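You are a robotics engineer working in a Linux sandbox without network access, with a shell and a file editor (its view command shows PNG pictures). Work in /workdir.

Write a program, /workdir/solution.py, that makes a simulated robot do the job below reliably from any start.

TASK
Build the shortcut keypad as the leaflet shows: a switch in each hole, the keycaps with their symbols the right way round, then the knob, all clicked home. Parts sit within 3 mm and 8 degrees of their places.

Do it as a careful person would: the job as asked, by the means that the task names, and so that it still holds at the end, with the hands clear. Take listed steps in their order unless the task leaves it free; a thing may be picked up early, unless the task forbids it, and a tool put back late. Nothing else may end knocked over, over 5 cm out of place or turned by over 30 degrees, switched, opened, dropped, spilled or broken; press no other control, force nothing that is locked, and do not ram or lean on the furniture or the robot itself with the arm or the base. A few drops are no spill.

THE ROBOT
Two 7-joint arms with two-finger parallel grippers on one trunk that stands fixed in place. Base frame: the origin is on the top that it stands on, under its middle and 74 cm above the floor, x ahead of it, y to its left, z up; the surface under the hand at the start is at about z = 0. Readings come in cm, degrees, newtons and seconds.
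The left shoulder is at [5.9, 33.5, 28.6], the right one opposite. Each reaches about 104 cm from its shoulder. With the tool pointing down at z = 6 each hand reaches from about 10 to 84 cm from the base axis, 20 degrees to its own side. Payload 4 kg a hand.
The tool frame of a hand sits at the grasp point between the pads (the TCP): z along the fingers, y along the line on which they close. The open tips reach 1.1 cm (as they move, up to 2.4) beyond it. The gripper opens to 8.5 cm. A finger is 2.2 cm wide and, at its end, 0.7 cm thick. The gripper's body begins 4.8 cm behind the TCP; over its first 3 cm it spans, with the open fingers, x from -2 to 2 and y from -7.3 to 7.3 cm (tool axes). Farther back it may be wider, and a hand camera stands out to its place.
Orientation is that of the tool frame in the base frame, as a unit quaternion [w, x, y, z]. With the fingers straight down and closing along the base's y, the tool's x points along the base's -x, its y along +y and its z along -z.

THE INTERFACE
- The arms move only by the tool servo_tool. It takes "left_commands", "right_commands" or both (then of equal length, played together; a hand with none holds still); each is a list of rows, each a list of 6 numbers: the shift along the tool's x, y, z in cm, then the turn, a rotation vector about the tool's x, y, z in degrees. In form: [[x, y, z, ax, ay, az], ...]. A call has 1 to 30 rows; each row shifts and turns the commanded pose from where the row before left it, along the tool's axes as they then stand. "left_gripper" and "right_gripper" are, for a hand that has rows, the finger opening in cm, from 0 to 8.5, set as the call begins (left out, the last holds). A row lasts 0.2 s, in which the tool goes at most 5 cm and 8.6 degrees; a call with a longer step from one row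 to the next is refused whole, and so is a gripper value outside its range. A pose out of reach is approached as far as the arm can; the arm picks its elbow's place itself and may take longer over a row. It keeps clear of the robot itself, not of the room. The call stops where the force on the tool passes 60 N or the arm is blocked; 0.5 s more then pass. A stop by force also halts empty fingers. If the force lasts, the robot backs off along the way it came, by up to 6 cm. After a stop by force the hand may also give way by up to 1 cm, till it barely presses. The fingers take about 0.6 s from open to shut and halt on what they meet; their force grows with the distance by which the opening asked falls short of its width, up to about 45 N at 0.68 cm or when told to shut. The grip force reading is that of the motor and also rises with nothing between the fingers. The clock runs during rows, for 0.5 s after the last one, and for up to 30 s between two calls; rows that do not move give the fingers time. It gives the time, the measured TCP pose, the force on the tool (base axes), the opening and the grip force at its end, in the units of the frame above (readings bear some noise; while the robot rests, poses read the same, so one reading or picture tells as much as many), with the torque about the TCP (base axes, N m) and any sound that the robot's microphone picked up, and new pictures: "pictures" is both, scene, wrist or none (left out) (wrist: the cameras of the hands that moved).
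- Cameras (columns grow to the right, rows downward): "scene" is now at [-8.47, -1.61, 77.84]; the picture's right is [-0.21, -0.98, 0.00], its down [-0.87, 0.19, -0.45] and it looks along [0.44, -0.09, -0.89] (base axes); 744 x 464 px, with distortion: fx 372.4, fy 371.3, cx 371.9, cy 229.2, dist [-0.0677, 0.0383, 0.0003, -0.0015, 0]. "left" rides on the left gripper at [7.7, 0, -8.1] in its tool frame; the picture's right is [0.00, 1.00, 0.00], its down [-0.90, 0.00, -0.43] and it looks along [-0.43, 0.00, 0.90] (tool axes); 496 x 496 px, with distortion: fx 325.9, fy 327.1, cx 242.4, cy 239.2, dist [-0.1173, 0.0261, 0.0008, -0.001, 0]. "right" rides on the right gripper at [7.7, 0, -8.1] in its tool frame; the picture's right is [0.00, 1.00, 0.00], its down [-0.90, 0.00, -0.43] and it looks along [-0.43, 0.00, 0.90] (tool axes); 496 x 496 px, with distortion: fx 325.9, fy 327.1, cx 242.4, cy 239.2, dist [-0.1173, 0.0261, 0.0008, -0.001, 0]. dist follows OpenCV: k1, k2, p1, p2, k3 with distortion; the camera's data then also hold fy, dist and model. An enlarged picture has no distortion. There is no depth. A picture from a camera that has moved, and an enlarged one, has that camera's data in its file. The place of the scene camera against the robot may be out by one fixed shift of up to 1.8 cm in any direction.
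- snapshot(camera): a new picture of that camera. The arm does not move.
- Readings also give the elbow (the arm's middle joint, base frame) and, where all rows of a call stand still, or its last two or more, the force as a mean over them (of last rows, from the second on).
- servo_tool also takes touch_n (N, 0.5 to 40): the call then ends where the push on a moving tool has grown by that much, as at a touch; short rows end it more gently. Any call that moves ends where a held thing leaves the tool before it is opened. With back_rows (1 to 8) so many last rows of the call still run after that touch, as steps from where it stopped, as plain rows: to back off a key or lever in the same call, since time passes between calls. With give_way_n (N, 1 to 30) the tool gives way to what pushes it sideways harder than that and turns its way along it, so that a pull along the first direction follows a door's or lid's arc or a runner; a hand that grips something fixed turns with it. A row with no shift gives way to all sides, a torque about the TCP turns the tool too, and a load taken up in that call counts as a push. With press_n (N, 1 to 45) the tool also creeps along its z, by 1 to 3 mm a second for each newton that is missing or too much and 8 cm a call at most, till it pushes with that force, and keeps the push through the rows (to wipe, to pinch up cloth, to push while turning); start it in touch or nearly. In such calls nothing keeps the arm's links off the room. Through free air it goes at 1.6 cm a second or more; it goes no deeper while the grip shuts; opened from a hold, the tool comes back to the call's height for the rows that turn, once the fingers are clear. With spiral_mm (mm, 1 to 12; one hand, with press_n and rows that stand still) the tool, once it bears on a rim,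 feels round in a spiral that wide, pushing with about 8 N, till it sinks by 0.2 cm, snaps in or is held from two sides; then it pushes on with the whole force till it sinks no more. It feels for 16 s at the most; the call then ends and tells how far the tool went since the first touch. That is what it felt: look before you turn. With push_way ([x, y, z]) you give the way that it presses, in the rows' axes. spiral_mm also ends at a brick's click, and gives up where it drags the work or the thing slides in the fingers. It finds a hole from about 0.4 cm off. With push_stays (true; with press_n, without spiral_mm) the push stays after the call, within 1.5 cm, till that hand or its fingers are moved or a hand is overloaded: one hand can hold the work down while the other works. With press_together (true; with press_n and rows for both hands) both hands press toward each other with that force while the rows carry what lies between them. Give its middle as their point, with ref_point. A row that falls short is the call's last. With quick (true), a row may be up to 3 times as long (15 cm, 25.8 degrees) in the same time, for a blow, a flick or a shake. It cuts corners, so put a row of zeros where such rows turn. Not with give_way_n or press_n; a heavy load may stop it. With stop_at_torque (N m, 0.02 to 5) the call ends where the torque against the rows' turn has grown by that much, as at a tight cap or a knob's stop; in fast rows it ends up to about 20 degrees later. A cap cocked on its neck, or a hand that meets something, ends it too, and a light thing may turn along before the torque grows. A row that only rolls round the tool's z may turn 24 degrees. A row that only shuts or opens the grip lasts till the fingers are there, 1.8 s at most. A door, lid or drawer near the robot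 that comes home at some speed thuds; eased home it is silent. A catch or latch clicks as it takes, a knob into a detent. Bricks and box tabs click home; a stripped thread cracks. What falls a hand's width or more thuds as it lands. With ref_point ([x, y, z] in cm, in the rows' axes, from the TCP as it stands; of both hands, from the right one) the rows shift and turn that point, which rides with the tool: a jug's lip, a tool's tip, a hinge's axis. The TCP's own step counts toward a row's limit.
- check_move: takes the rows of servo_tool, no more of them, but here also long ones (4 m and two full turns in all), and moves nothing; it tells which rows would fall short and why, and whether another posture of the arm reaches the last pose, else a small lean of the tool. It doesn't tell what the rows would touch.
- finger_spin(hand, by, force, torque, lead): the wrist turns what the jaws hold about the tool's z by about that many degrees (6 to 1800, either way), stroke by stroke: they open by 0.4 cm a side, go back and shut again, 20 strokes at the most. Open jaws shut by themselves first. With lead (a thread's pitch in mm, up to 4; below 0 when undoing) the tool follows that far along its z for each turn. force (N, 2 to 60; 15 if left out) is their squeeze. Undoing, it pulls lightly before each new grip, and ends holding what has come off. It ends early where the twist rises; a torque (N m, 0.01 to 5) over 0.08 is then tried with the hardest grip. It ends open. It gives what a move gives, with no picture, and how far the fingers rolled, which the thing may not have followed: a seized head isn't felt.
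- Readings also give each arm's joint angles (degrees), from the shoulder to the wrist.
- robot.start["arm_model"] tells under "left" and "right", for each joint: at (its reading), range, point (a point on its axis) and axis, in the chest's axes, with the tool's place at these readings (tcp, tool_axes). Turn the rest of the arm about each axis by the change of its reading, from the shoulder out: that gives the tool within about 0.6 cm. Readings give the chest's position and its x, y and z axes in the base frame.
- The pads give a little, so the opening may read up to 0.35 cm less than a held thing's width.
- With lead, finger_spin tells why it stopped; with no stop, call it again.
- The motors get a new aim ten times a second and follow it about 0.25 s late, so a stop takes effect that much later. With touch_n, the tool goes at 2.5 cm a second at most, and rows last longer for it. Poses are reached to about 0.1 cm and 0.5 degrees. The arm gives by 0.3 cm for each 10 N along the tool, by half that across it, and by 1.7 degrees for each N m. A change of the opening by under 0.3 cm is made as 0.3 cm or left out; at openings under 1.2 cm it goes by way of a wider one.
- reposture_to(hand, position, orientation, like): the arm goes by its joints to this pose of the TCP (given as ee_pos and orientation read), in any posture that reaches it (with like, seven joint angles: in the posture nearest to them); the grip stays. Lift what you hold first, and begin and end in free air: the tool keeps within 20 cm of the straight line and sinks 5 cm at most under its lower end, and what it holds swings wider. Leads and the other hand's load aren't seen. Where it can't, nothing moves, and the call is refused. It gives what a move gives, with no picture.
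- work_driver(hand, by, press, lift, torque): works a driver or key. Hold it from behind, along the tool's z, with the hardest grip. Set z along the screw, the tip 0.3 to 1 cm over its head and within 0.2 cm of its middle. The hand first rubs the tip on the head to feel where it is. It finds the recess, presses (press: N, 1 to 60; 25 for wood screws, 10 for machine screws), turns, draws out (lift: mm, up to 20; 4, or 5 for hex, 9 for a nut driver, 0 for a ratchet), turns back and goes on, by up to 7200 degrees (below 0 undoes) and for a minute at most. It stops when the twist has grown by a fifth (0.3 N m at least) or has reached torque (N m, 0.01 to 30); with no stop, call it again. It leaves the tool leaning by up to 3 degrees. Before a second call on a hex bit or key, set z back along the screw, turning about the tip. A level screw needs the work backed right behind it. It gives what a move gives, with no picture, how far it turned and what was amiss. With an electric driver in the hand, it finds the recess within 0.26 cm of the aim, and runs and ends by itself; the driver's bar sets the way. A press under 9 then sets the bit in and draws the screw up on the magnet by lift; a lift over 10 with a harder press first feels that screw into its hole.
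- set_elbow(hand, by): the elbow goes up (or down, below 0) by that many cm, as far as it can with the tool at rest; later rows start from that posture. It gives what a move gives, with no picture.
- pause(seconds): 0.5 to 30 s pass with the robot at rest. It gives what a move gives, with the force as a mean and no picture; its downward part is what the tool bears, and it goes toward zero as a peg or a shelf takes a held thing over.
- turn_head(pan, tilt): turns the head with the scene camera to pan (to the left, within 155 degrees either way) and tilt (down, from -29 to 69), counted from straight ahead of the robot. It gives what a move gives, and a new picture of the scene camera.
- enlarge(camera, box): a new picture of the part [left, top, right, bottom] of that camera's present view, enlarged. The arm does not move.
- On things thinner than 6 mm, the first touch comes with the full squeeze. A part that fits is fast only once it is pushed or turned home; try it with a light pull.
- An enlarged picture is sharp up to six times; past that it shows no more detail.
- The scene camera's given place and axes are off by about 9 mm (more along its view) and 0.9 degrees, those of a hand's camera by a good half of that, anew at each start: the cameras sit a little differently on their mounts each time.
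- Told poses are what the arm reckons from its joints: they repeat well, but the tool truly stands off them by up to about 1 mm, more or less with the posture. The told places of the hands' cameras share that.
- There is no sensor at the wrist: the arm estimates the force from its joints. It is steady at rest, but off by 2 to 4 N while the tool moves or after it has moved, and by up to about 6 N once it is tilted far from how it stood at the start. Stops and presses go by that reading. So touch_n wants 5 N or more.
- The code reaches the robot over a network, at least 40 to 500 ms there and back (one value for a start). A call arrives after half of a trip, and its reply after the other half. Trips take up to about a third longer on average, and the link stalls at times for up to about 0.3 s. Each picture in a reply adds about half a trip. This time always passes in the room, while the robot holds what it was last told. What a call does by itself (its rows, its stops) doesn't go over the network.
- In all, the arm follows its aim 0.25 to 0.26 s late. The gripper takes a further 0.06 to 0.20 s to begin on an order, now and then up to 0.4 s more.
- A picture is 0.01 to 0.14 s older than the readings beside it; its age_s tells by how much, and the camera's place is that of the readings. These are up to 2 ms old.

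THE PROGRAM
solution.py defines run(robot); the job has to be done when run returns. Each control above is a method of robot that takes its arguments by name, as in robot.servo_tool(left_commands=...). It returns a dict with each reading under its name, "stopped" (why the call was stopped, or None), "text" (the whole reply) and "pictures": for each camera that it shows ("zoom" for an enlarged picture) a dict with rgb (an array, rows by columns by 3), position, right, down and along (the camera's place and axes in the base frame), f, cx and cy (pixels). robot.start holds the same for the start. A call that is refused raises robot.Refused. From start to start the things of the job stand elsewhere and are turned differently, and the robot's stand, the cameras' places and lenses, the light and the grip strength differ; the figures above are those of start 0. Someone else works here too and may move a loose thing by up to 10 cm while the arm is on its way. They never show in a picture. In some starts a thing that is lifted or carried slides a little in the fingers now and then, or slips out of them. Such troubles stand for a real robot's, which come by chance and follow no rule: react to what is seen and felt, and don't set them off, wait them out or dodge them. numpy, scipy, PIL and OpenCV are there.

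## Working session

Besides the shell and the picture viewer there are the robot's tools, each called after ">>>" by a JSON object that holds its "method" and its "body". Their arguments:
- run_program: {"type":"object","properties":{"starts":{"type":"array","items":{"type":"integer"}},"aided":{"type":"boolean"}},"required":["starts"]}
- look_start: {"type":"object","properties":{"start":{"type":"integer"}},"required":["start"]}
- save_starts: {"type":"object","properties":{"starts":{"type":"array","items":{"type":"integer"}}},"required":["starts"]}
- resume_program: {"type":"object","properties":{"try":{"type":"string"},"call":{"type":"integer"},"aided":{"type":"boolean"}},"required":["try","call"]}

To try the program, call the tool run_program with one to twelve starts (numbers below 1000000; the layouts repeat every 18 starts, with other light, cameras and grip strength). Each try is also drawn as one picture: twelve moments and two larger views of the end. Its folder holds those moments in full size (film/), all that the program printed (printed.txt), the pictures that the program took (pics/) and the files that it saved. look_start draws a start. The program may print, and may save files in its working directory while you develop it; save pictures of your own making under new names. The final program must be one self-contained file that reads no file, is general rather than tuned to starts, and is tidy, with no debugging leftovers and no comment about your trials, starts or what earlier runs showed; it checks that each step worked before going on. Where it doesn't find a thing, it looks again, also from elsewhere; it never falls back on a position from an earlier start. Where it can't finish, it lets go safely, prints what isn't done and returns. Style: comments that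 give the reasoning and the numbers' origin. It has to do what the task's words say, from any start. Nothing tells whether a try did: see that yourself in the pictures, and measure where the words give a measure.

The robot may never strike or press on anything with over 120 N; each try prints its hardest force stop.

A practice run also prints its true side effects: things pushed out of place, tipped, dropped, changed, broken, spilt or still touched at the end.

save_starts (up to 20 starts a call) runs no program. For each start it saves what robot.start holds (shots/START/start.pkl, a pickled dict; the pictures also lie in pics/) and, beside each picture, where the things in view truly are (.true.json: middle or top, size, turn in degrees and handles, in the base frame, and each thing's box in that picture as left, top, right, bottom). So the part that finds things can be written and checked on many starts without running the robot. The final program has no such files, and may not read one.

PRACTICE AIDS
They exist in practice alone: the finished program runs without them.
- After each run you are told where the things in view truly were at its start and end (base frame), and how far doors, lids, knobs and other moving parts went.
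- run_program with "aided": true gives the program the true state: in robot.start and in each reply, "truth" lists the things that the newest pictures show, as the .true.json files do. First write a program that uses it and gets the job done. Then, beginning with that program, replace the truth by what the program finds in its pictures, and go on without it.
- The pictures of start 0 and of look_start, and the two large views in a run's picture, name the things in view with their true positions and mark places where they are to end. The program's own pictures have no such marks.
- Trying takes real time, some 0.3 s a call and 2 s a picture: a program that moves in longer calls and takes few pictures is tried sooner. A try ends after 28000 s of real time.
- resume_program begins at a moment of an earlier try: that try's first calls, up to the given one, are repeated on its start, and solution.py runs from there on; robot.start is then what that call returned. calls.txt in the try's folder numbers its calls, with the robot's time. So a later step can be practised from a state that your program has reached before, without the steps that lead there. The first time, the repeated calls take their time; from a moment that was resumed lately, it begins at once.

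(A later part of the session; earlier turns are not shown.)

View /workdir/tmp/m.png

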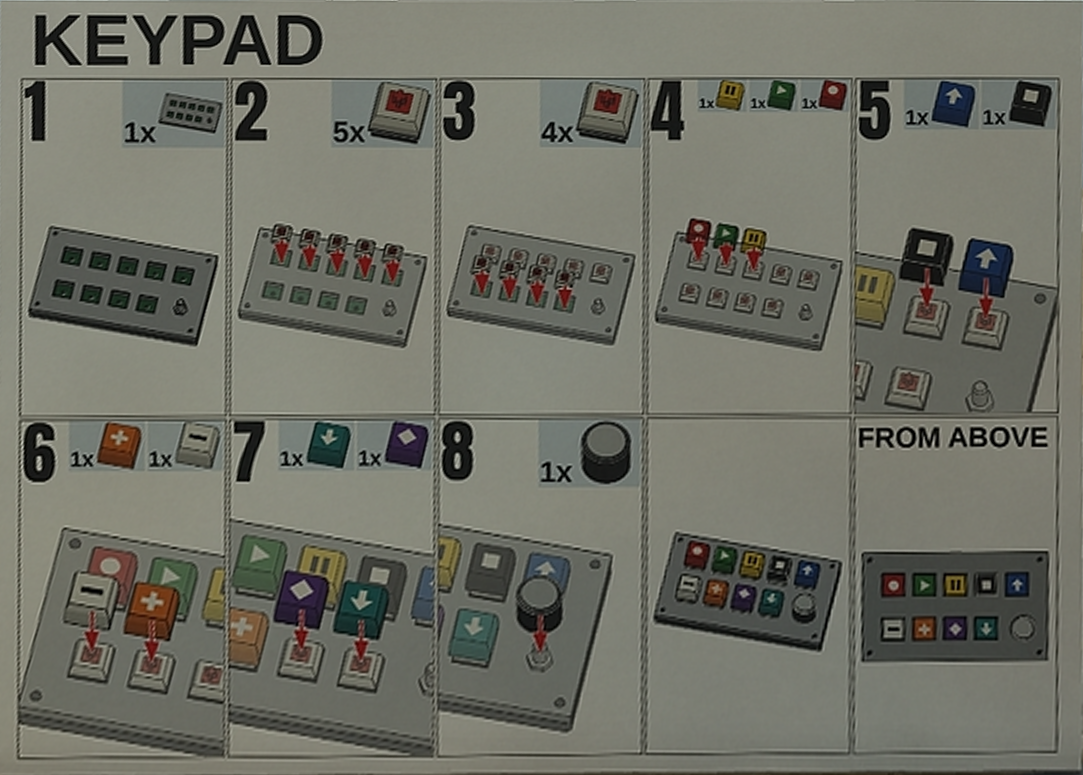

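```bash
cd /workdir && ls -la . src dev runs && cat src/10_head.py && cat src/20_shapes.py
```

```text
.:
total 44
drwxr-xr-x  9 agent agent 4096 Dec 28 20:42 .
drwxr-xr-x 22 root  root  4096 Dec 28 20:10 ..
drwxr-xr-x  2 agent agent 4096 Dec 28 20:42 dev
drwxr-xr-x  2 agent agent 4096 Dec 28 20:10 pics
drwxr-xr-x 17 agent agent 4096 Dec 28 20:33 runs
drwxr-xr-x 20 agent agent 4096 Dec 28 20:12 shots
-rw-r--r--  1 agent agent 6679 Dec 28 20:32 solution.py
drwxr-xr-x  2 agent agent 4096 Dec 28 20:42 src
drwxr-xr-x  3 agent agent 4096 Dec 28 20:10 start0
drwxr-xr-x  2 agent agent 4096 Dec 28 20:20 tmp

dev:
total 56
drwxr-xr-x 2 agent agent 4096 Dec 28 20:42 .
drwxr-xr-x 9 agent agent 4096 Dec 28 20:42 ..
-rw-r--r-- 1 agent agent 5031 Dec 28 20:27 base.py
-rw-r--r-- 1 agent agent 1920 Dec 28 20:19 geo1.py
-rw-r--r-- 1 agent agent 3293 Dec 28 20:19 geo2.py
-rw-r--r-- 1 agent agent 1964 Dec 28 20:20 geo3.py
-rw-r--r-- 1 agent agent 2244 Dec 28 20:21 geo4.py
-rw-r--r-- 1 agent agent 2289 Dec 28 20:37 geo5.py
-rw-r--r-- 1 agent agent 1133 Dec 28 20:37 geo6.py
-rw-r--r-- 1 agent agent 1465 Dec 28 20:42 lib.py
-rw-r--r-- 1 agent agent  494 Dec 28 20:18 mont.py
-rw-r--r-- 1 agent agent  328 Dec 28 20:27 showlog.sh
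-rw-r--r-- 1 agent agent  610 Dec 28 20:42 t1.py

runs:
total 68
drwxr-xr-x 17 agent agent 4096 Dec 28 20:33 .
drwxr-xr-x  9 agent agent 4096 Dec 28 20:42 ..
drwxr-xr-x  4 agent agent 4096 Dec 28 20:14 002_start0
drwxr-xr-x  4 agent agent 4096 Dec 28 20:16 003_start0
drwxr-xr-x  4 agent agent 4096 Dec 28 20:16 003_start1
drwxr-xr-x  4 agent agent 4096 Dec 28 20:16 003_start2
drwxr-xr-x  4 agent agent 4096 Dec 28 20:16 003_start3
drwxr-xr-x  4 agent agent 4096 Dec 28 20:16 003_start4
drwxr-xr-x  4 agent agent 4096 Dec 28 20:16 003_start5
drwxr-xr-x  4 agent agent 4096 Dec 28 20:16 003_start6
drwxr-xr-x  4 agent agent 4096 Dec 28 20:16 003_start7
drwxr-xr-x  4 agent agent 4096 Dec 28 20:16 003_start8
drwxr-xr-x  4 agent agent 4096 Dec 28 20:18 004_start0
drwxr-xr-x  4 agent agent 4096 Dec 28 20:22 005_start0
drwxr-xr-x  4 agent agent 4096 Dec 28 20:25 006_start0
drwxr-xr-x  4 agent agent 4096 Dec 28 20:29 007_start0
drwxr-xr-x  4 agent agent 4096 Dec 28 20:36 008_start0

src:
total 44
drwxr-xr-x 2 agent agent  4096 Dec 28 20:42 .
drwxr-xr-x 9 agent agent  4096 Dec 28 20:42 ..
-rw-r--r-- 1 agent agent  2808 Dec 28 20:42 10_head.py
-rw-r--r-- 1 agent agent 10530 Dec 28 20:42 20_shapes.py
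-rw-r--r-- 1 agent agent 18997 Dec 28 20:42 30_vision.py
"""Builds the shortcut keypad: nine switches, then nine keycaps, then the knob.

All things are known by their shape, so one small ray caster serves to recognise them, to
fit their edges to a picture and to keep the hands clear of them. The scene camera finds
things roughly; each hand's camera is calibrated on the keypad, and then measures every part
before it is gripped, and the held part and the keypad together before the two are joined.

Lengths are in cm, angles in degrees, forces in N. A pose is a 4 x 4 matrix, in the base frame
unless its name says otherwise.
"""
import copy
import itertools
from dataclasses import dataclass

import cv2
import numpy as np
from scipy.optimize import least_squares, linear_sum_assignment, minimize
from scipy.spatial.transform import Rotation


# ------------------------------------------------------------------------------------ poses

def frame(position=(0, 0, 0), yaw=0.0, pitch=0.0, roll=0.0):
    """A pose that is turned about z by yaw, then about its own x by roll and y by pitch."""
    cz, cx, cy = np.cos(np.radians([yaw, roll, pitch]))
    sz, sx, sy = np.sin(np.radians([yaw, roll, pitch]))
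    pose = np.eye(4)
    pose[:3, :3] = [[cz * cy - sz * sx * sy, -sz * cx, cz * sy + sz * sx * cy],
                    [sz * cy + cz * sx * sy, cz * cx, sz * sy - cz * sx * cy],
                    [-cx * sy, sx, cx * cy]]
    pose[:3, 3] = position
    return pose


def angles_of(pose):
    """The yaw, pitch and roll that frame() takes."""
    return np.degrees([np.arctan2(-pose[0, 1], pose[1, 1]), np.arctan2(-pose[2, 0], pose[2, 2]),
                       np.arcsin(np.clip(pose[2, 1], -1, 1))])


def yaw_of(pose):
    return angles_of(pose)[0]


def nudge(change):
    """The pose for six numbers: x, y, z, yaw, pitch, roll."""
    return frame(change[:3], *change[3:6])


def shifted(pose, shift):
    return frame(shift) @ pose


def raised(pose, by):
    return shifted(pose, (0, 0, by))


def inverse(pose):
    back = np.eye(4)
    back[:3, :3] = pose[:3, :3].T
    back[:3, 3] = -pose[:3, :3].T @ pose[:3, 3]
    return back


def apply(pose, points):
    return np.asarray(points, float) @ pose[:3, :3].T + pose[:3, 3]


def unit(vectors):
    return vectors / (np.linalg.norm(vectors, axis=-1, keepdims=True) + 1e-12)


def wrap(angle, period=360.0):
    return (angle + period / 2) % period - period / 2


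def apart(one, other):
    """The distance of two poses, as seen from above."""
    return float(np.linalg.norm(one[:2, 3] - other[:2, 3]))


def turn_between(one, other):
    """The rotation vector, in the axes of one, that turns it into the other."""
    return Rotation.from_matrix(one[:3, :3].T @ other[:3, :3]).as_rotvec(degrees=True)


def tilt_of(pose):
    return float(np.degrees(np.arccos(np.clip(pose[2, 2], -1, 1))))


# ----------------------------------------------------------------------------------- shapes

class Solid:
    """A convex solid of one colour, lofted through rings: (anticlockwise outline, height)."""

    def __init__(self, colour, *rings):
        self.colour = np.array(colour, float) * np.ones(3)
        loops = np.array([np.c_[outline, np.full(len(outline), z)] for outline, z in rings])
        onward = np.roll(loops, -1, axis=1)
        sides = unit(np.cross(onward[:-1] - loops[:-1], loops[1:] - loops[:-1])).reshape(-1, 3)
        self.normals = np.vstack([[0, 0, -1], [0, 0, 1], sides])
        self.corners = loops.reshape(-1, 3)
        self.offsets = (self.corners @ self.normals.T).max(axis=0)
        around = np.stack([loops, onward], axis=2)
        upward = np.stack([loops[:-1], loops[1:]], axis=2)
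        printed = rings[-1][1] - rings[0][1] < 0.02
        self.edges = around[-1] if printed else np.vstack([*around, *upward])

    def moved(self, shift):
        other = copy.copy(self)
        other.corners, other.edges = self.corners + shift, self.edges + shift
        other.offsets = self.offsets + self.normals @ shift
        return other

    def distance(self, points):
        """A lower bound of the distance of each point; below zero inside."""
        return (points @ self.normals.T - self.offsets).max(axis=-1)


def rectangle(x0, x1, y0, y1):
    (x0, x1), (y0, y1) = sorted((x0, x1)), sorted((y0, y1))
    return np.array([[x0, y0], [x1, y0], [x1, y1], [x0, y1]], float)


def oblong(half_x, half_y):
    return rectangle(-half_x, half_x, -half_y, half_y)


def square(half):
    return oblong(half, half)


def disc(radius, sides=24):
    angle = np.arange(sides) * 2 * np.pi / sides
    return radius * np.c_[np.cos(angle), np.sin(angle)]


def prism(colour, outline, bottom, top):
    return Solid(colour, (outline, bottom), (outline, top))


def printed_on(colour, outline, height):
    return prism(colour, np.array(outline, float), height, height + 0.003)


def edge_points(shape, spacing, ends=False):
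    """Points along all edges of a shape (a list of solids), and the edge's direction at each."""
    points, directions = [], []
    for start, end in np.vstack([solid.edges for solid in shape]):
        count = int(np.linalg.norm(end - start) / spacing + 0.5)
        at = np.linspace(0, 1, count + 2) if ends else (np.arange(count) + 0.5) / max(count, 1)
        points.append(start + at[:, None] * (end - start))
        directions.append(np.tile(unit(end - start), (len(at), 1)))
    return np.vstack(points), np.vstack(directions)


def cast(bodies, eye, targets):
    """What the rays from the eye through the targets meet first among bodies: (shape, pose).

    Gives for each ray the index of the body (-1 for none), its colour and normal there, and
    the distance as a share of that to the target.
    """
    rays = targets - eye
    nearness = np.zeros(len(rays))
    which = np.full(len(rays), -1)
    colour, normal = np.zeros((2, len(rays), 3))
    for index, (shape, pose) in enumerate(bodies):
        origin = apply(inverse(pose), eye)
        local = (rays @ pose[:3, :3]).T
        for solid in shape:
            room = solid.offsets - solid.normals @ origin
            facing = np.flatnonzero(room < 0)
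            if len(facing) in (0, len(room)):
                continue
            # One over the distance at which each ray crosses each face's plane.
            crossing = (solid.normals / (room[:, None] + 1e-12)) @ local
            entry = crossing[facing].min(axis=0)
            hit = np.flatnonzero(entry > np.maximum(crossing[room >= 0].max(axis=0), nearness))
            face = facing[crossing[facing][:, hit].argmin(axis=0)]
            nearness[hit], which[hit], colour[hit] = entry[hit], index, solid.colour
            normal[hit] = solid.normals[face] @ pose[:3, :3].T
    return which, colour, normal, 1 / np.maximum(nearness, 1e-6)


# ------------------------------------------------------------------------------- the things
# Sizes were measured in enlarged pictures from several sides, to about 0.01 cm. Colours are
# relative to the white of the symbols. Each part stands on z = 0 of its own frame.

WHITE, BLACK, STEM_RED = 0.97, 0.2, (0.78, 0.26, 0.25)
PLATE_GREY = np.array([0.73, 0.76, 0.78])


@dataclass(eq=False)
class Kind:
    """A kind of part."""
    name: str
    shape: list
    symmetry: int       # in so many turns about its axis it looks the same
    width: float        # between the pads
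    height: float
    grip: float         # height of the fingertips, so that the pads lie on its straight sides
    grip_range: tuple   # heights of the fingertips with which it can still be pushed home
    meets: float        # height of its foot over the plate where it meets its hole or post
    seat: float         # and where it is home
    rests: tuple        # other tilts at which it can lie on a flat top


def keycap(name, colour, symmetry, *symbol, ink=WHITE):
    """The symbol is drawn as it stands on the finished keypad, seen from above."""
    shape = [Solid(colour, (square(0.9), 0), (square(0.9), 0.4), (square(0.75), 1.245))]
    shape += [printed_on(ink, outline, 1.245) for outline in symbol]
    shape += [printed_on(0.6 * np.array(colour), square(0.25), -0.003)]
    return Kind(name + " keycap", shape, symmetry, width=1.8, height=1.25, grip=0.14,
                grip_range=(-0.4, 0.36), meets=1.03, seat=0.66, rests=(100, 180))


ARROW = (np.array([[-0.47, -0.025], [0.47, -0.025], [0, 0.49]]),
         rectangle(-0.15, 0.15, -0.46, -0.02))
CAPS = [
    keycap("red", (0.73, 0.21, 0.20), 4, disc(0.4)),
    keycap("green", (0.26, 0.53, 0.30), 1, [[-0.305, -0.43], [0.44, 0], [-0.305, 0.43]]),
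    keycap("yellow", (0.95, 0.82, 0.20), 2, rectangle(-0.34, -0.1, -0.39, 0.39),
           rectangle(0.1, 0.34, -0.39, 0.39), ink=BLACK),
    keycap("black", (BLACK,) * 3, 4, square(0.35)),
    keycap("blue", (0.21, 0.37, 0.68), 1, *ARROW),
    keycap("white", (WHITE,) * 3, 2, oblong(0.43, 0.122), ink=BLACK),
    keycap("orange", (0.91, 0.49, 0.20), 4, oblong(0.435, 0.125), oblong(0.125, 0.435)),
    keycap("purple", (0.41, 0.29, 0.59), 4, disc(0.49, 4)),
    keycap("teal", (0.21, 0.54, 0.56), 1, *[-outline for outline in ARROW]),
]
# A switch is gripped just above its flange, which then takes the push of the fingertips.
SWITCH = Kind("switch", [
    Solid(0.24, (square(0.63), 0), (square(0.7), 0.08), (square(0.7), 0.5)),
    prism(0.24, square(0.78), 0.5, 0.59),
    Solid(WHITE, (square(0.724), 0.59), (square(0.724), 0.88), (square(0.594), 1.163)),
    printed_on(STEM_RED, square(0.354), 1.163),
    prism(STEM_RED, oblong(0.204, 0.069), 1.163, 1.534),
    prism(STEM_RED, oblong(0.069, 0.204), 1.163, 1.534),
], 4, width=1.45, height=1.53, grip=0.67, grip_range=(0.2, 0.86), meets=0.0, seat=-0.5,
    rests=(79, 99, 137, 180))
KNOB = Kind("knob", [
    Solid(BLACK, (disc(1.0), 0), (disc(1.0), 1.6), (disc(0.9), 1.7)),
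    printed_on((0.77, 0.81, 0.83), disc(0.8), 1.7),
    printed_on(0.1, disc(0.31, 12), -0.003),
], 24, width=2.0, height=1.7, grip=0.45, grip_range=(-0.1, 1.1), meets=1.3, seat=0.3,
    rests=(90, 180))
KINDS = [SWITCH, *CAPS, KNOB]

# The keypad's frame lies in the middle of its plate, x to the right and y up as in the
# leaflet's view "from above", which has the row of five on top and the knob below right.
PLATE_HEIGHT = 1.6
PLATE_HALF = (7.2, 4.2)
HOLES = [(2.4 * column, 1.7) for column in range(-2, 3)]
HOLES += [(2.4 * column, -1.7) for column in range(-2, 2)]
SHAFT = (5.3, -1.7)
SCREWS = square(1) * (6.6, 3.6)
PLATE = [prism(0.3, oblong(*PLATE_HALF), -PLATE_HEIGHT, -0.003),
         printed_on(PLATE_GREY, oblong(*PLATE_HALF), -0.003),
         *[printed_on(0.28, disc(0.215, 12) + screw, 0) for screw in SCREWS]]
PLATE_FITTINGS = [*[printed_on((0.18, 0.31, 0.25), square(0.75) + hole, 0) for hole in HOLES],
                  prism(0.7, disc(0.55, 6) + SHAFT, 0, 0.3),
                  prism(0.7, disc(0.3, 12) + SHAFT, 0.3, 1.3)]
# The leaflet's steps in their order: the switches of the row of five and of the row of four,
# the keycaps in reading order, the knob.
STEPS = [(SWITCH, hole) for hole in HOLES] + list(zip(CAPS, HOLES)) + [(KNOB, SHAFT)]

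# The leaflet leans back on its stand. Its frame lies in the middle of its lower edge, x along
# that edge and y up the sheet.
SHEET_WIDTH, SHEET_HEIGHT, SHEET_LEAN = 43.5, 31.0, 31.0


def leaflet_print():
    """The leaflet's light and dark in cells of 0.25 cm: title, numbers and ten drawings."""
    marks = [(1.4, 12.9, 0.6, 2.6, 0.55)]
    spans = [(9.3, 13.5)] * 4 + [(10, 16.4)] + [(21.5, 29)] * 3 + [(21.7, 26.2)] * 2
    greys = [0.45, 0.75, 0.75, 0.75, 0.72, 0.72, 0.7, 0.7, 0.5, 0.5]
    for panel, (span, grey) in enumerate(zip(spans, greys)):
        left, top = 0.8 + 8.35 * (panel % 5), 3.2 + 13.6 * (panel // 5)
        marks.append((left + 0.4, left + 7.9, *span, grey))
        if panel < 8:
            marks.append((left, left + 1.4, top, top + 2.4, 0.4))
            marks.append((left + 5, left + 8.1, top, top + 2.4, 0.7))
    sheet = np.ones((int(4 * SHEET_HEIGHT), int(4 * SHEET_WIDTH)), np.float32)
    for *box, grey in marks:
        left, right, top, bottom = (int(4 * value) for value in box)
        sheet[top:bottom, left:right] = grey
    return sheet


def fingertip(gap):
    """How far the tips reach beyond the TCP at an opening; found by touching the bench."""
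    return float(np.interp(gap, (0, 2.0, 2.6, 3.5, 6.0, 8.5), (2.34, 2.34, 2.32, 2.24, 1.85, 1.1)))


def finger_shape(gap):
    """Pads, finger joints and links in the tool frame, as the hand's camera shows them."""
    tip, shape = fingertip(gap), []
    for side in (-1, 1):
        def ring(half_x, inner, outer, z):
            return rectangle(-half_x, half_x, side * inner, side * outer), z
        pad = gap / 2 + 0.02
        shape += [prism(BLACK, ring(1.12, pad, pad + 0.75, 0)[0], tip - 3.9, tip),
                  Solid(BLACK, ring(0.8, pad + 0.1, pad + 2.3, tip - 3.9),
                        ring(0.8, pad + 0.1, pad + 1.4, tip - 1.2)),
                  Solid(BLACK, ring(2.0, 0.3, 7.3, -8.0), ring(2.0, pad * 0.5, pad + 4.6, -4.0),
                        ring(2.0, pad, pad + 2.9, tip - 3.6))]
    return shape


# The gripper's body, the wrist and the camera, in the tool frame. The wrist is 9.2 cm thick.
WRIST_SHAPE = [prism(WHITE, disc(4.7, 12), -36, -8), prism(BLACK, oblong(3.0, 4.3), -8, -4.8),
               prism(WHITE, rectangle(0, 9.7, -4.6, 4.6), -18, -7.2)]
```

```bash
cd /workdir && cat src/30_vision.py && cat dev/lib.py dev/t1.py dev/mont.py
```

```text
# ----------------------------------------------------------------------------------- vision

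@dataclass(eq=False)
class Lens:
    """What is learnt about one camera: its true pose in its told frame, and its colour cast."""
    mount: np.ndarray
    tint: np.ndarray


class View:
    """A picture with its camera. blockers are the bodies that are known to be in the way."""

    def __init__(self, picture, lens, blockers=()):
        self.image = np.asarray(picture["rgb"], np.float32) / lens.tint.astype(np.float32)
        self.size = np.array(self.image.shape[1::-1])
        self.focal = np.array([picture["f"], picture.get("fy", picture["f"])], float)
        self.centre = np.array([picture["cx"], picture["cy"]], float)
        self.distortion = picture.get("dist")
        self.told = frame(picture["position"])
        axes = np.column_stack([picture[axis] for axis in ("right", "down", "along")])
        self.told[:3, :3] = Rotation.from_matrix(axes).as_matrix()
        self.pose = self.told @ lens.mount
        self.eye = self.pose[:3, 3]
        self.blockers = list(blockers)
        self.blurred = {}

    def project(self, points, camera=None):
        local = apply(inverse(self.pose if camera is None else camera), points)
        # The lens model holds only near the field of view, so what lies far outside is clipped.
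        slope = np.clip(local[..., :2] / np.maximum(local[..., 2:], 1e-3), -1.5, 1.5)
        if self.distortion is not None:
            k1, k2, p1, p2, k3 = self.distortion
            x, y = slope[..., 0], slope[..., 1]
            r2 = x * x + y * y
            radial = 1 + r2 * (k1 + r2 * (k2 + r2 * k3))
            slope = np.stack([x * radial + 2 * p1 * x * y + p2 * (r2 + 2 * x * x),
                              y * radial + 2 * p2 * x * y + p1 * (r2 + 2 * y * y)], axis=-1)
        return slope * self.focal + self.centre

    def inside(self, pixels, border=0.0):
        return ((pixels >= border) & (pixels <= self.size - 1 - border)).all(axis=-1)

    def pixel_size(self, point):
        return float(np.linalg.norm(point - self.eye) / self.focal[0])

    def at_pixels(self, pixels, blur=0.5, smooth=cv2.INTER_LINEAR):
        """Colours at a two-dimensional array of pixel places."""
        blur = max(0.5, round(2 * blur) / 2)
        if blur not in self.blurred:
            self.blurred[blur] = cv2.GaussianBlur(self.image, (0, 0), blur)
        return cv2.remap(self.blurred[blur], pixels.astype(np.float32), None, smooth,
                         borderMode=cv2.BORDER_REPLICATE)

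    def at_grid(self, grid):
        """Colours at a regular grid of points, and which of them are in the picture."""
        pixels = self.project(grid)
        step = np.linalg.norm(grid[0, 1] - grid[0, 0]) / self.pixel_size(grid.mean(axis=(0, 1)))
        return self.at_pixels(pixels, 0.35 * step), self.inside(pixels)


def plane_grid(pose, half_x, half_y, step):
    """Points on the x-y plane of a pose; columns run along x and rows along y."""
    x, y = np.meshgrid(*[np.arange(-round(half / step), round(half / step) + 1) * step
                         for half in (half_x, half_y)])
    return apply(pose, np.dstack([x, y, np.zeros_like(x)]))


def facing(eye, point):
    """A pose at the point whose x-y plane faces the eye."""
    pose = frame(point)
    pose[:3, 2] = unit(point - eye)
    pose[:3, 0] = unit(np.cross(pose[:3, 2], (0.01, 0.02, 1)))
    pose[:3, 1] = np.cross(pose[:3, 2], pose[:3, 0])
    return pose


def render(bodies, eye, grid):
    """The bodies' colours along the rays through a grid, and which body each ray meets."""
    which, colour, normal, _ = cast(bodies, eye, grid.reshape(-1, 3))
    lit = colour * (0.58 + 0.42 * np.maximum(normal[:, 2:], 0))   # the light comes from above
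    return lit.reshape(grid.shape).astype(np.float32), which.reshape(grid.shape[:2])


def likeness(view, shape, pose):
    """The correlation of the picture with the shape drawn at that pose, 1 at best."""
    corners = apply(pose, np.vstack([solid.corners for solid in shape]))
    middle = (corners.min(axis=0) + corners.max(axis=0)) / 2
    radius = np.linalg.norm(corners - middle, axis=1).max()
    grid = plane_grid(facing(view.eye, middle), radius, radius, radius / 45)
    drawn, which = render([(shape, pose), *view.blockers], view.eye, grid)
    seen, visible = view.at_grid(grid)
    use = cv2.erode(((which == 0) & visible).astype(np.uint8), np.ones((3, 3))) > 0
    if use.sum() < 200:
        return 0.0
    return float(np.corrcoef(cv2.GaussianBlur(drawn, (0, 0), 0.6)[use].ravel(),
                             seen[use].ravel())[0, 1])


def match_edges(view, shape, pose, reach):
    """Pairs points on the shape's visible edges with the edges of the picture.

    Gives the points (in the shape's frame), the pixels where their edges were found within
    reach pixels, the directions across the edges, and weights that are 0 where none was found.
    """
    pixel = view.pixel_size(pose[:3, 3])
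    points, directions = edge_points(shape, 3 * pixel)
    world, along = apply(pose, points), directions @ pose[:3, :3].T
    sideways = unit(np.cross(world - view.eye, along)) * pixel
    # Rays to both sides tell whether the point shows as one clean step between two faces.
    probes = np.concatenate([world + k * sideways for k in (-2.4, -0.6, 0.6, 2.4)])
    which, colour, normal, depth = (
        values.reshape(4, len(points), *values.shape[1:])
        for values in cast([(shape, pose), *view.blockers], view.eye, probes))

    def alike(i, j):
        return ((which[i] == which[j]) & (np.abs(colour[i] - colour[j]).sum(axis=1) < 0.05)
                & (np.linalg.norm(normal[i] - normal[j], axis=1) < 0.6))

    near = np.abs(depth[1:3] - 1) * view.focal[0] < 6
    pixels = view.project(world)
    use = (alike(0, 1) & alike(2, 3) & ~alike(1, 2) & (which <= 0).all(axis=0)
           & (near & (which[1:3] == 0)).any(axis=0) & view.inside(pixels, reach + 3))
    points, pixels = points[use], pixels[use]
    if not len(points):
        return points, pixels, pixels, np.zeros(0)
    tangent = unit(view.project(world[use] + 0.01 * along[use]) - pixels)
    across = tangent[:, ::-1] * (-1, 1)
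    offsets = np.arange(-reach - 1, reach + 1.01, 0.25)
    line = pixels[:, None] + offsets[:, None] * across[:, None]
    profile = sum(view.at_pixels(line + k * tangent[:, None], 0.5, cv2.INTER_CUBIC)
                  for k in (-1, 0, 1)) / 3
    slope = np.linalg.norm(profile[:, 4:] - profile[:, :-4], axis=2)
    before, here, after = slope[:, :-2], slope[:, 1:-1], slope[:, 2:]
    offsets = offsets[3:-3]
    peaks = np.where((here >= before) & (here > after), here, 0)
    best = (np.arange(len(points)), (peaks / (1 + (offsets / reach) ** 2)).argmax(axis=1))
    bend = np.minimum(before[best] - 2 * here[best] + after[best], -1e-6)
    offset = offsets[best[1]] + 0.25 * np.clip((before[best] - after[best]) / (2 * bend), -1, 1)
    weight = np.clip((peaks[best] - 3) / 12, 0, 1)     # the grain makes slopes of about 3 levels
    return points, pixels + offset[:, None] * across, across, weight


def fit_edges(view, shape, pose, spread, reaches=(4, 2.5, 1.5)):
    """Moves a shape till its edges lie on those of the picture.

    spread is the doubt about the given pose: x, y, z, yaw, pitch, roll in its own frame. Gives
    the new pose and the share of its edges that the picture confirms.
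    """
    spread = np.maximum(spread, 1e-4)
    change, support = np.zeros(6), 0.0
    for reach in reaches:
        points, found, across, weight = match_edges(view, shape, pose @ nudge(change), reach)
        if weight.sum() < 8:
            return pose, 0.0

        def misses(trial):
            return ((view.project(apply(pose @ nudge(trial), points)) - found) * across).sum(axis=1)

        for _ in range(4):
            miss = misses(change)
            slopes = np.array([(misses(change + 1e-3 * axis) - miss) / 1e-3 for axis in np.eye(6)])
            trusted = slopes * weight / (1 + (4 * miss / reach) ** 2)
            change = change - np.linalg.solve(trusted @ slopes.T + np.diag(spread ** -2),
                                              trusted @ miss + change / spread ** 2)
        support = float(np.mean((weight > 0.15) & (np.abs(misses(change)) < 0.8)))
    return pose @ nudge(change), support


def local_peaks(values, window, least):
    """The (row, column) of the values that are the greatest in their window, greatest first."""
    tops = (values >= cv2.dilate(values, np.ones((window, window), np.uint8))) & (values > least)
    kept = []
    for peak in np.argwhere(tops)[np.argsort(-values[tops])]:
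        if all(np.abs(peak - other).max() > window // 2 for other in kept):
            kept.append(peak)
    return [tuple(peak) for peak in kept]


# -------------------------------------------------------------------------- finding things

def keypad_shape(fitted):
    """The keypad with the parts of the given steps on it."""
    shape = PLATE + PLATE_FITTINGS
    for kind, place in fitted:
        shape = shape + [solid.moved((*place, kind.seat)) for solid in kind.shape]
    return shape


def fit_keypad(view, pose, fitted, spread, reaches=(5, 3, 1.5)):
    """Fits the plate's outline and screws, which stay in sight whatever is on the keypad."""
    with_parts = copy.copy(view)
    with_parts.blockers = view.blockers + [(keypad_shape(fitted)[len(PLATE):], pose)]
    return fit_edges(with_parts, PLATE, pose, spread, reaches)


def find_keypad(view, around, half, fitted, spread=(1, 1, 0, 5, 0, 0)):
    """The keypad's pose within half cm of a point at the plate's height, or None."""
    step = 0.2
    grid = plane_grid(frame(around), half + 9, half + 9, step)
    top, visible = view.at_grid(grid)
    visible &= render(view.blockers, view.eye, grid)[1] < 0
    visible = cv2.erode(visible.astype(np.uint8), np.ones((5, 5)))
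    top = np.log(top + 20)
    slope_x, slope_y = (cv2.Sobel(top, -1, *order) / 8 for order in ((1, 0), (0, 1)))
    best, best_yaw = np.zeros((2, *visible.shape), np.float32)
    for yaw in range(0, 180, 3):
        # Looks for a rectangle of edges with the blank rim of the plate inside it.
        score, turn = 0, frame(yaw=yaw)[:2, :2]
        for axis in (0, 1):
            edge = np.linalg.norm(slope_x * turn[0, axis] + slope_y * turn[1, axis], axis=2)
            edge = np.minimum(edge / 0.08, 1).astype(np.float32) * visible
            stencil = np.zeros((91, 91), np.float32)
            run = np.arange(0.3 - PLATE_HALF[1 - axis], PLATE_HALF[1 - axis] - 0.2, step)
            for side, (inset, vote) in itertools.product((-1, 1), ((0, 1), (0.7, -0.7))):
                line = (np.outer(run, turn[:, 1 - axis])
                        + side * (PLATE_HALF[axis] - inset) * turn[:, axis])
                column, row = np.round(line / step + 45).astype(int).T
                np.add.at(stencil, (row, column), vote / len(run) / 4)
            score = score + cv2.filter2D(edge, -1, stencil, borderType=cv2.BORDER_CONSTANT)
        best_yaw[score > best] = yaw
        best = np.maximum(best, score)
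    shape, found = keypad_shape(fitted), []
    for peak in local_peaks(best, 7, 0.15)[:6]:
        for flip in (0, 180):
            pose = frame(grid[peak], best_yaw[peak] + flip)
            pose, support = fit_keypad(view, pose, fitted, spread, (7, 4, 2.5, 1.5))
            found.append((likeness(view, shape, pose) * (support > 0.5), pose))
    score, pose = max(found, key=lambda entry: entry[0], default=(0, None))
    note("find_keypad", [round(s, 2) for s, _ in found], pose)  #dbg
    return pose if score > 0.6 else None


def tint_of(view, keypad):
    """The picture's colour cast, from the grey rim of the plate."""
    rim = [[(x, y, 0) for x in np.arange(-5.5, 5.6, 0.5) for y in (-3.9, 3.3, 3.9)]]
    tint = np.median(view.at_pixels(view.project(apply(keypad, rim)))[0], axis=0) / PLATE_GREY
    return tint / tint.mean()


def sheet_pose(x, y, yaw, lean=SHEET_LEAN):
    return frame((x, y, 0.2), yaw, roll=90 - lean)


def find_leaflet(view, keypad):
    """The leaflet's pose, or None. It is sought within 55 cm of the keypad, and facing it."""
    sheet = leaflet_print()
    bright = view.image.min(axis=2)

    def matcher(cell, blur):
        rows, columns = np.mgrid[3:sheet.shape[0] - 2:cell, 3:sheet.shape[1] - 2:cell]
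        points = np.c_[(columns.ravel() + 0.5) / 4 - SHEET_WIDTH / 2,
                       SHEET_HEIGHT - (rows.ravel() + 0.5) / 4, np.zeros(rows.size)]
        wanted = cv2.GaussianBlur(sheet, (0, 0), 4 * blur)[rows, columns].ravel()
        wanted = unit(wanted - wanted.mean())
        soft = cv2.GaussianBlur(bright, (0, 0), blur / view.pixel_size(keypad[:3, 3]))

        def correlation(pose, shifts):
            pixels = view.project(apply(pose, points) + shifts[:, None]).astype(np.float32)
            seen = cv2.remap(soft, pixels, None, cv2.INTER_LINEAR)
            return unit(seen - seen.mean(axis=1, keepdims=True)) @ wanted
        return points, correlation

    rough, tries = matcher(8, 0.8)[1], []
    in_front = plane_grid(frame((0, 30, 0)), 35, 25, 1.5).reshape(-1, 3)
    for yaw in range(0, 360, 5):
        shifts = apply(frame((*keypad[:2, 3], 0), yaw), in_front)
        scores = rough(sheet_pose(0, 0, yaw), shifts)
        tries.append((scores.max(), (*shifts[scores.argmax(), :2], yaw, SHEET_LEAN)))
    fine, results = matcher(3, 0.3)[1], []
    for _, start in sorted(tries, reverse=True)[:8]:
        simplex = np.vstack([start, start + np.diag([1.0, 1.0, 3.0, 3.0])])
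        results.append(minimize(lambda place: -fine(sheet_pose(*place), np.zeros((1, 3)))[0], start,
                                method="Nelder-Mead",
                                options=dict(initial_simplex=simplex, xatol=0.05, fatol=1e-3)))
    best = min(results, key=lambda result: result.fun)
    note("leaflet", best.x.round(1), [round(-float(r.fun), 2) for r in results])  #dbg
    return sheet_pose(*best.x) if -best.fun > 0.55 else None


@dataclass(eq=False)
class Part:
    """A loose part as last seen. Its kind is None for a thing that is only in the way."""
    kind: Kind
    pose: np.ndarray
    score: float

    @property
    def middle(self):
        return apply(self.pose, (0, 0, self.kind.height / 2 if self.kind else 0.8))


def resting(kind, tilt, floor):
    """The pose of a part that lies on a top at that tilt, with its middle over the origin."""
    pose = frame(pitch=tilt) @ frame((0, 0, -kind.height / 2))
    lowest = min(apply(pose, solid.corners)[:, 2].min() for solid in kind.shape)
    return raised(pose, floor - lowest)


def recognise(view, point, ground, floor, kinds, tipped):
    """The parts that best explain the blot at a point, one of each kind that its colours allow.

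    Each is drawn at every turn and slid over the picture. Its score is the share of the blot's
    difference from the bare ground, a function of a grid, that the drawing accounts for.
    """
    step = float(np.clip(view.pixel_size(point), 0.07, 0.1))
    plane = facing(view.eye, point)
    patch, inner = plane_grid(plane, 2.3, 2.3, step), plane_grid(plane, 1.5, 1.5, step)
    seen = view.at_grid(patch)[0]
    odd = ((seen - ground(patch)) ** 2).sum(axis=2)
    gain = odd - (seen ** 2).sum(axis=2)
    round_blot = (np.linalg.norm(inner - point, axis=2) < 1.5).astype(np.float32)
    blot = cv2.matchTemplate(odd, round_blot, cv2.TM_CCORR).max()
    hues = unit(seen[np.linalg.norm(patch - point, axis=2) < 1.5])
    margin, parts = (len(patch) - len(inner)) // 2, []
    for kind in kinds:
        if np.mean(hues @ unit(kind.shape[0].colour) > 0.985) < 0.06:
            continue
        best = Part(kind, None, 0.0)
        for tilt in (0, *kind.rests) if tipped else (0,):
            lying = resting(kind, tilt, floor)
            height = apply(lying, (0, 0, kind.height / 2))[2]
            for yaw in range(0, 360 // kind.symmetry if tilt in (0, 180) else 360, 15):
                pose = frame(point - (0, 0, height), yaw) @ lying
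                drawn, which = render([(kind.shape, pose)], view.eye, inner)
                mask = (which == 0).astype(np.float32)
                drawn = cv2.GaussianBlur(drawn, (0, 0), 0.7) * (
                    mask / (cv2.GaussianBlur(mask, (0, 0), 0.7) + 1e-6))[..., None]
                # The exposure is unknown, so the drawing is scaled to fit at each place.
                score = (cv2.matchTemplate(gain, mask, cv2.TM_CCORR) + cv2.matchTemplate(
                    seen, drawn, cv2.TM_CCORR) ** 2 / (drawn ** 2).sum()) / blot
                row, column = np.unravel_index(score.argmax(), score.shape)
                if score[row, column] > best.score:
                    ray = apply(plane, ((column - margin) * step, (row - margin) * step, 0)) - view.eye
                    middle = view.eye + ray * (height - view.eye[2]) / ray[2]
                    best = Part(kind, frame((*middle[:2], 0), yaw) @ lying, float(score[row, column]))
        if best.pose is not None:
            parts.append(best)
    return parts


def find_parts(view, around, half, floor, kinds=KINDS, tipped=False):
    """The small things that lie on a top within half cm of a point, and are fully in sight."""
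    step, level = 0.1, floor + 0.8
    grid = plane_grid(frame((*around[:2], level)), half + 3, half + 3, step)
    top, visible = view.at_grid(grid)
    # A median over 5 cm wipes out the parts, but keeps the mat's edges.
    bare = cv2.medianBlur(np.clip(top, 0, 255).astype(np.uint8), 51).astype(np.float32)
    odd = np.linalg.norm(top - bare, axis=2) / (bare.mean(axis=2) + 20)
    heat = cv2.GaussianBlur(np.minimum(odd, 0.7) * visible, (0, 0), 0.55 / step)

    def ground(points):
        rays = points - view.eye
        flat = view.eye[:2] + rays[..., :2] * (level - view.eye[2]) / rays[..., 2:]
        return cv2.remap(bare, ((flat - grid[0, 0, :2]) / step).astype(np.float32), None,
                         cv2.INTER_LINEAR, borderMode=cv2.BORDER_REPLICATE)

    parts = []
    for peak in local_peaks(heat, 19, 0.2):
        point = grid[peak]
        outline = apply(facing(view.eye, point), np.c_[disc(1.4, 8), np.zeros(8)])
        which, _, _, depth = cast(view.blockers, view.eye, np.vstack([point, outline]))
        hidden = (which >= 0) & (depth < 1 + 1.0 / np.linalg.norm(point - view.eye))
        if (np.abs(point - around)[:2].max() > half or hidden[0] or hidden.sum() > 3
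                or not view.inside(view.project(outline)).all()):
            continue
        options = recognise(view, point, ground, floor, kinds, tipped)
        part = max(options, key=lambda option: option.score, default=None)
        note("   blot", point.round(1), round(float(heat[peak]), 2), [(o.kind.name[:6], round(o.score, 2)) for o in sorted(options, key=lambda o: -o.score)[:3]], level=2)  #dbg
        if part is None or part.score < 0.55:
            part = Part(None, frame((*point[:2], floor)), 0.0)
        parts.append(part)
    return parts


import glob,pickle,json,time,sys,os
LEVEL=1
def note(*a,level=1):
    if level<=LEVEL: print(*[(x[:3,3].round(2),angles_of(x).round(1)) if getattr(x,'shape',None)==(4,4) else x for x in a])
for f in sorted(glob.glob('/workdir/src/[1-8]*.py')): exec(compile(open(f).read(),f,'exec'))
sys.path.insert(0,'/workdir/dev')
from mont import mont
def lens(c=None):
    m=np.eye(4)
    if c is not None: m[:3,3]=c[:3]; m[:3,:3]=Rotation.from_rotvec(c[3:6],degrees=True).as_matrix()
    return Lens(m,np.ones(3))
def loadpic(path):
    p=json.load(open(path+'.json')); p['rgb']=cv2.imread(path+'.png')[:,:,::-1]; return p
def tool_of(r,h):
    q=r[h+'_orientation']; T=frame(r[h+'_ee_pos']); T[:3,:3]=Rotation.from_quat([*q[1:],q[0]]).as_matrix(); return T
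def overlay(view,bodies,scale=1,im=None,col=(255,0,255)):
    if im is None: im=cv2.resize(np.clip(view.image,0,255).astype(np.uint8)[:,:,::-1],None,fx=scale,fy=scale,interpolation=cv2.INTER_CUBIC)
    for shape,pose in bodies:
        P=apply(pose,edge_points(shape,max(2*view.pixel_size(pose[:3,3]),.03))[0]); w,_,_,d=cast([(shape,pose)],view.eye,P)
        for u in view.project(P[d>0.998]): cv2.circle(im,tuple(np.round(((u+.5)*scale-.5)*16).astype(int)),6,col,-1,cv2.LINE_AA,4)
    return im
def truth(st):
    T={}
    for c in ['scene','left','right']:
        for t in json.load(open(f'/workdir/shots/{st%18}/pics/000_{c}.true.json'))['things']: T[(t['name'],tuple(t['centre']))]=t
    return list(T.values())
exec(open('dev/lib.py').read())
ims=[]
for st in range(18):
    pic=pickle.load(open(f'shots/{st}/start.pkl','rb'))['pictures']['scene']
    L=lens(); v=View(pic,L); t=time.time()
    k=find_keypad(v,(42,0,1.6),40,[]); t1=time.time()
    tr=[x for x in truth(st) if x['name']=='shortcut keypad'][0]
    print(st,tr['centre'],tr['yaw'],tint_of(v,k).round(2),round(t1-t,1))
    s=find_leaflet(v,k); print(round(time.time()-t1,1))
    im=overlay(v,[(PLATE,k)]+([([printed_on(1,rectangle(-SHEET_WIDTH/2,SHEET_WIDTH/2,0,SHEET_HEIGHT),0)],s)] if s is not None else []))
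    ims.append(im[:330,:560])
mont(ims,4,400)
import sys,cv2,numpy as np
def mont(files,cols,size=None,out='/workdir/tmp/m.png'):
    ims=[cv2.imread(f) if isinstance(f,str) else f for f in files]
    if size: ims=[cv2.resize(i,(size,int(size*ims[0].shape[0]/ims[0].shape[1])),interpolation=cv2.INTER_AREA) for i in ims]
    while len(ims)%cols: ims.append(ims[0]*0)
    cv2.imwrite(out,np.vstack([np.hstack(ims[i:i+cols]) for i in range(0,len(ims),cols)]))
if __name__=='__main__':
    mont(sys.argv[3:],int(sys.argv[1]),int(sys.argv[2]))
```

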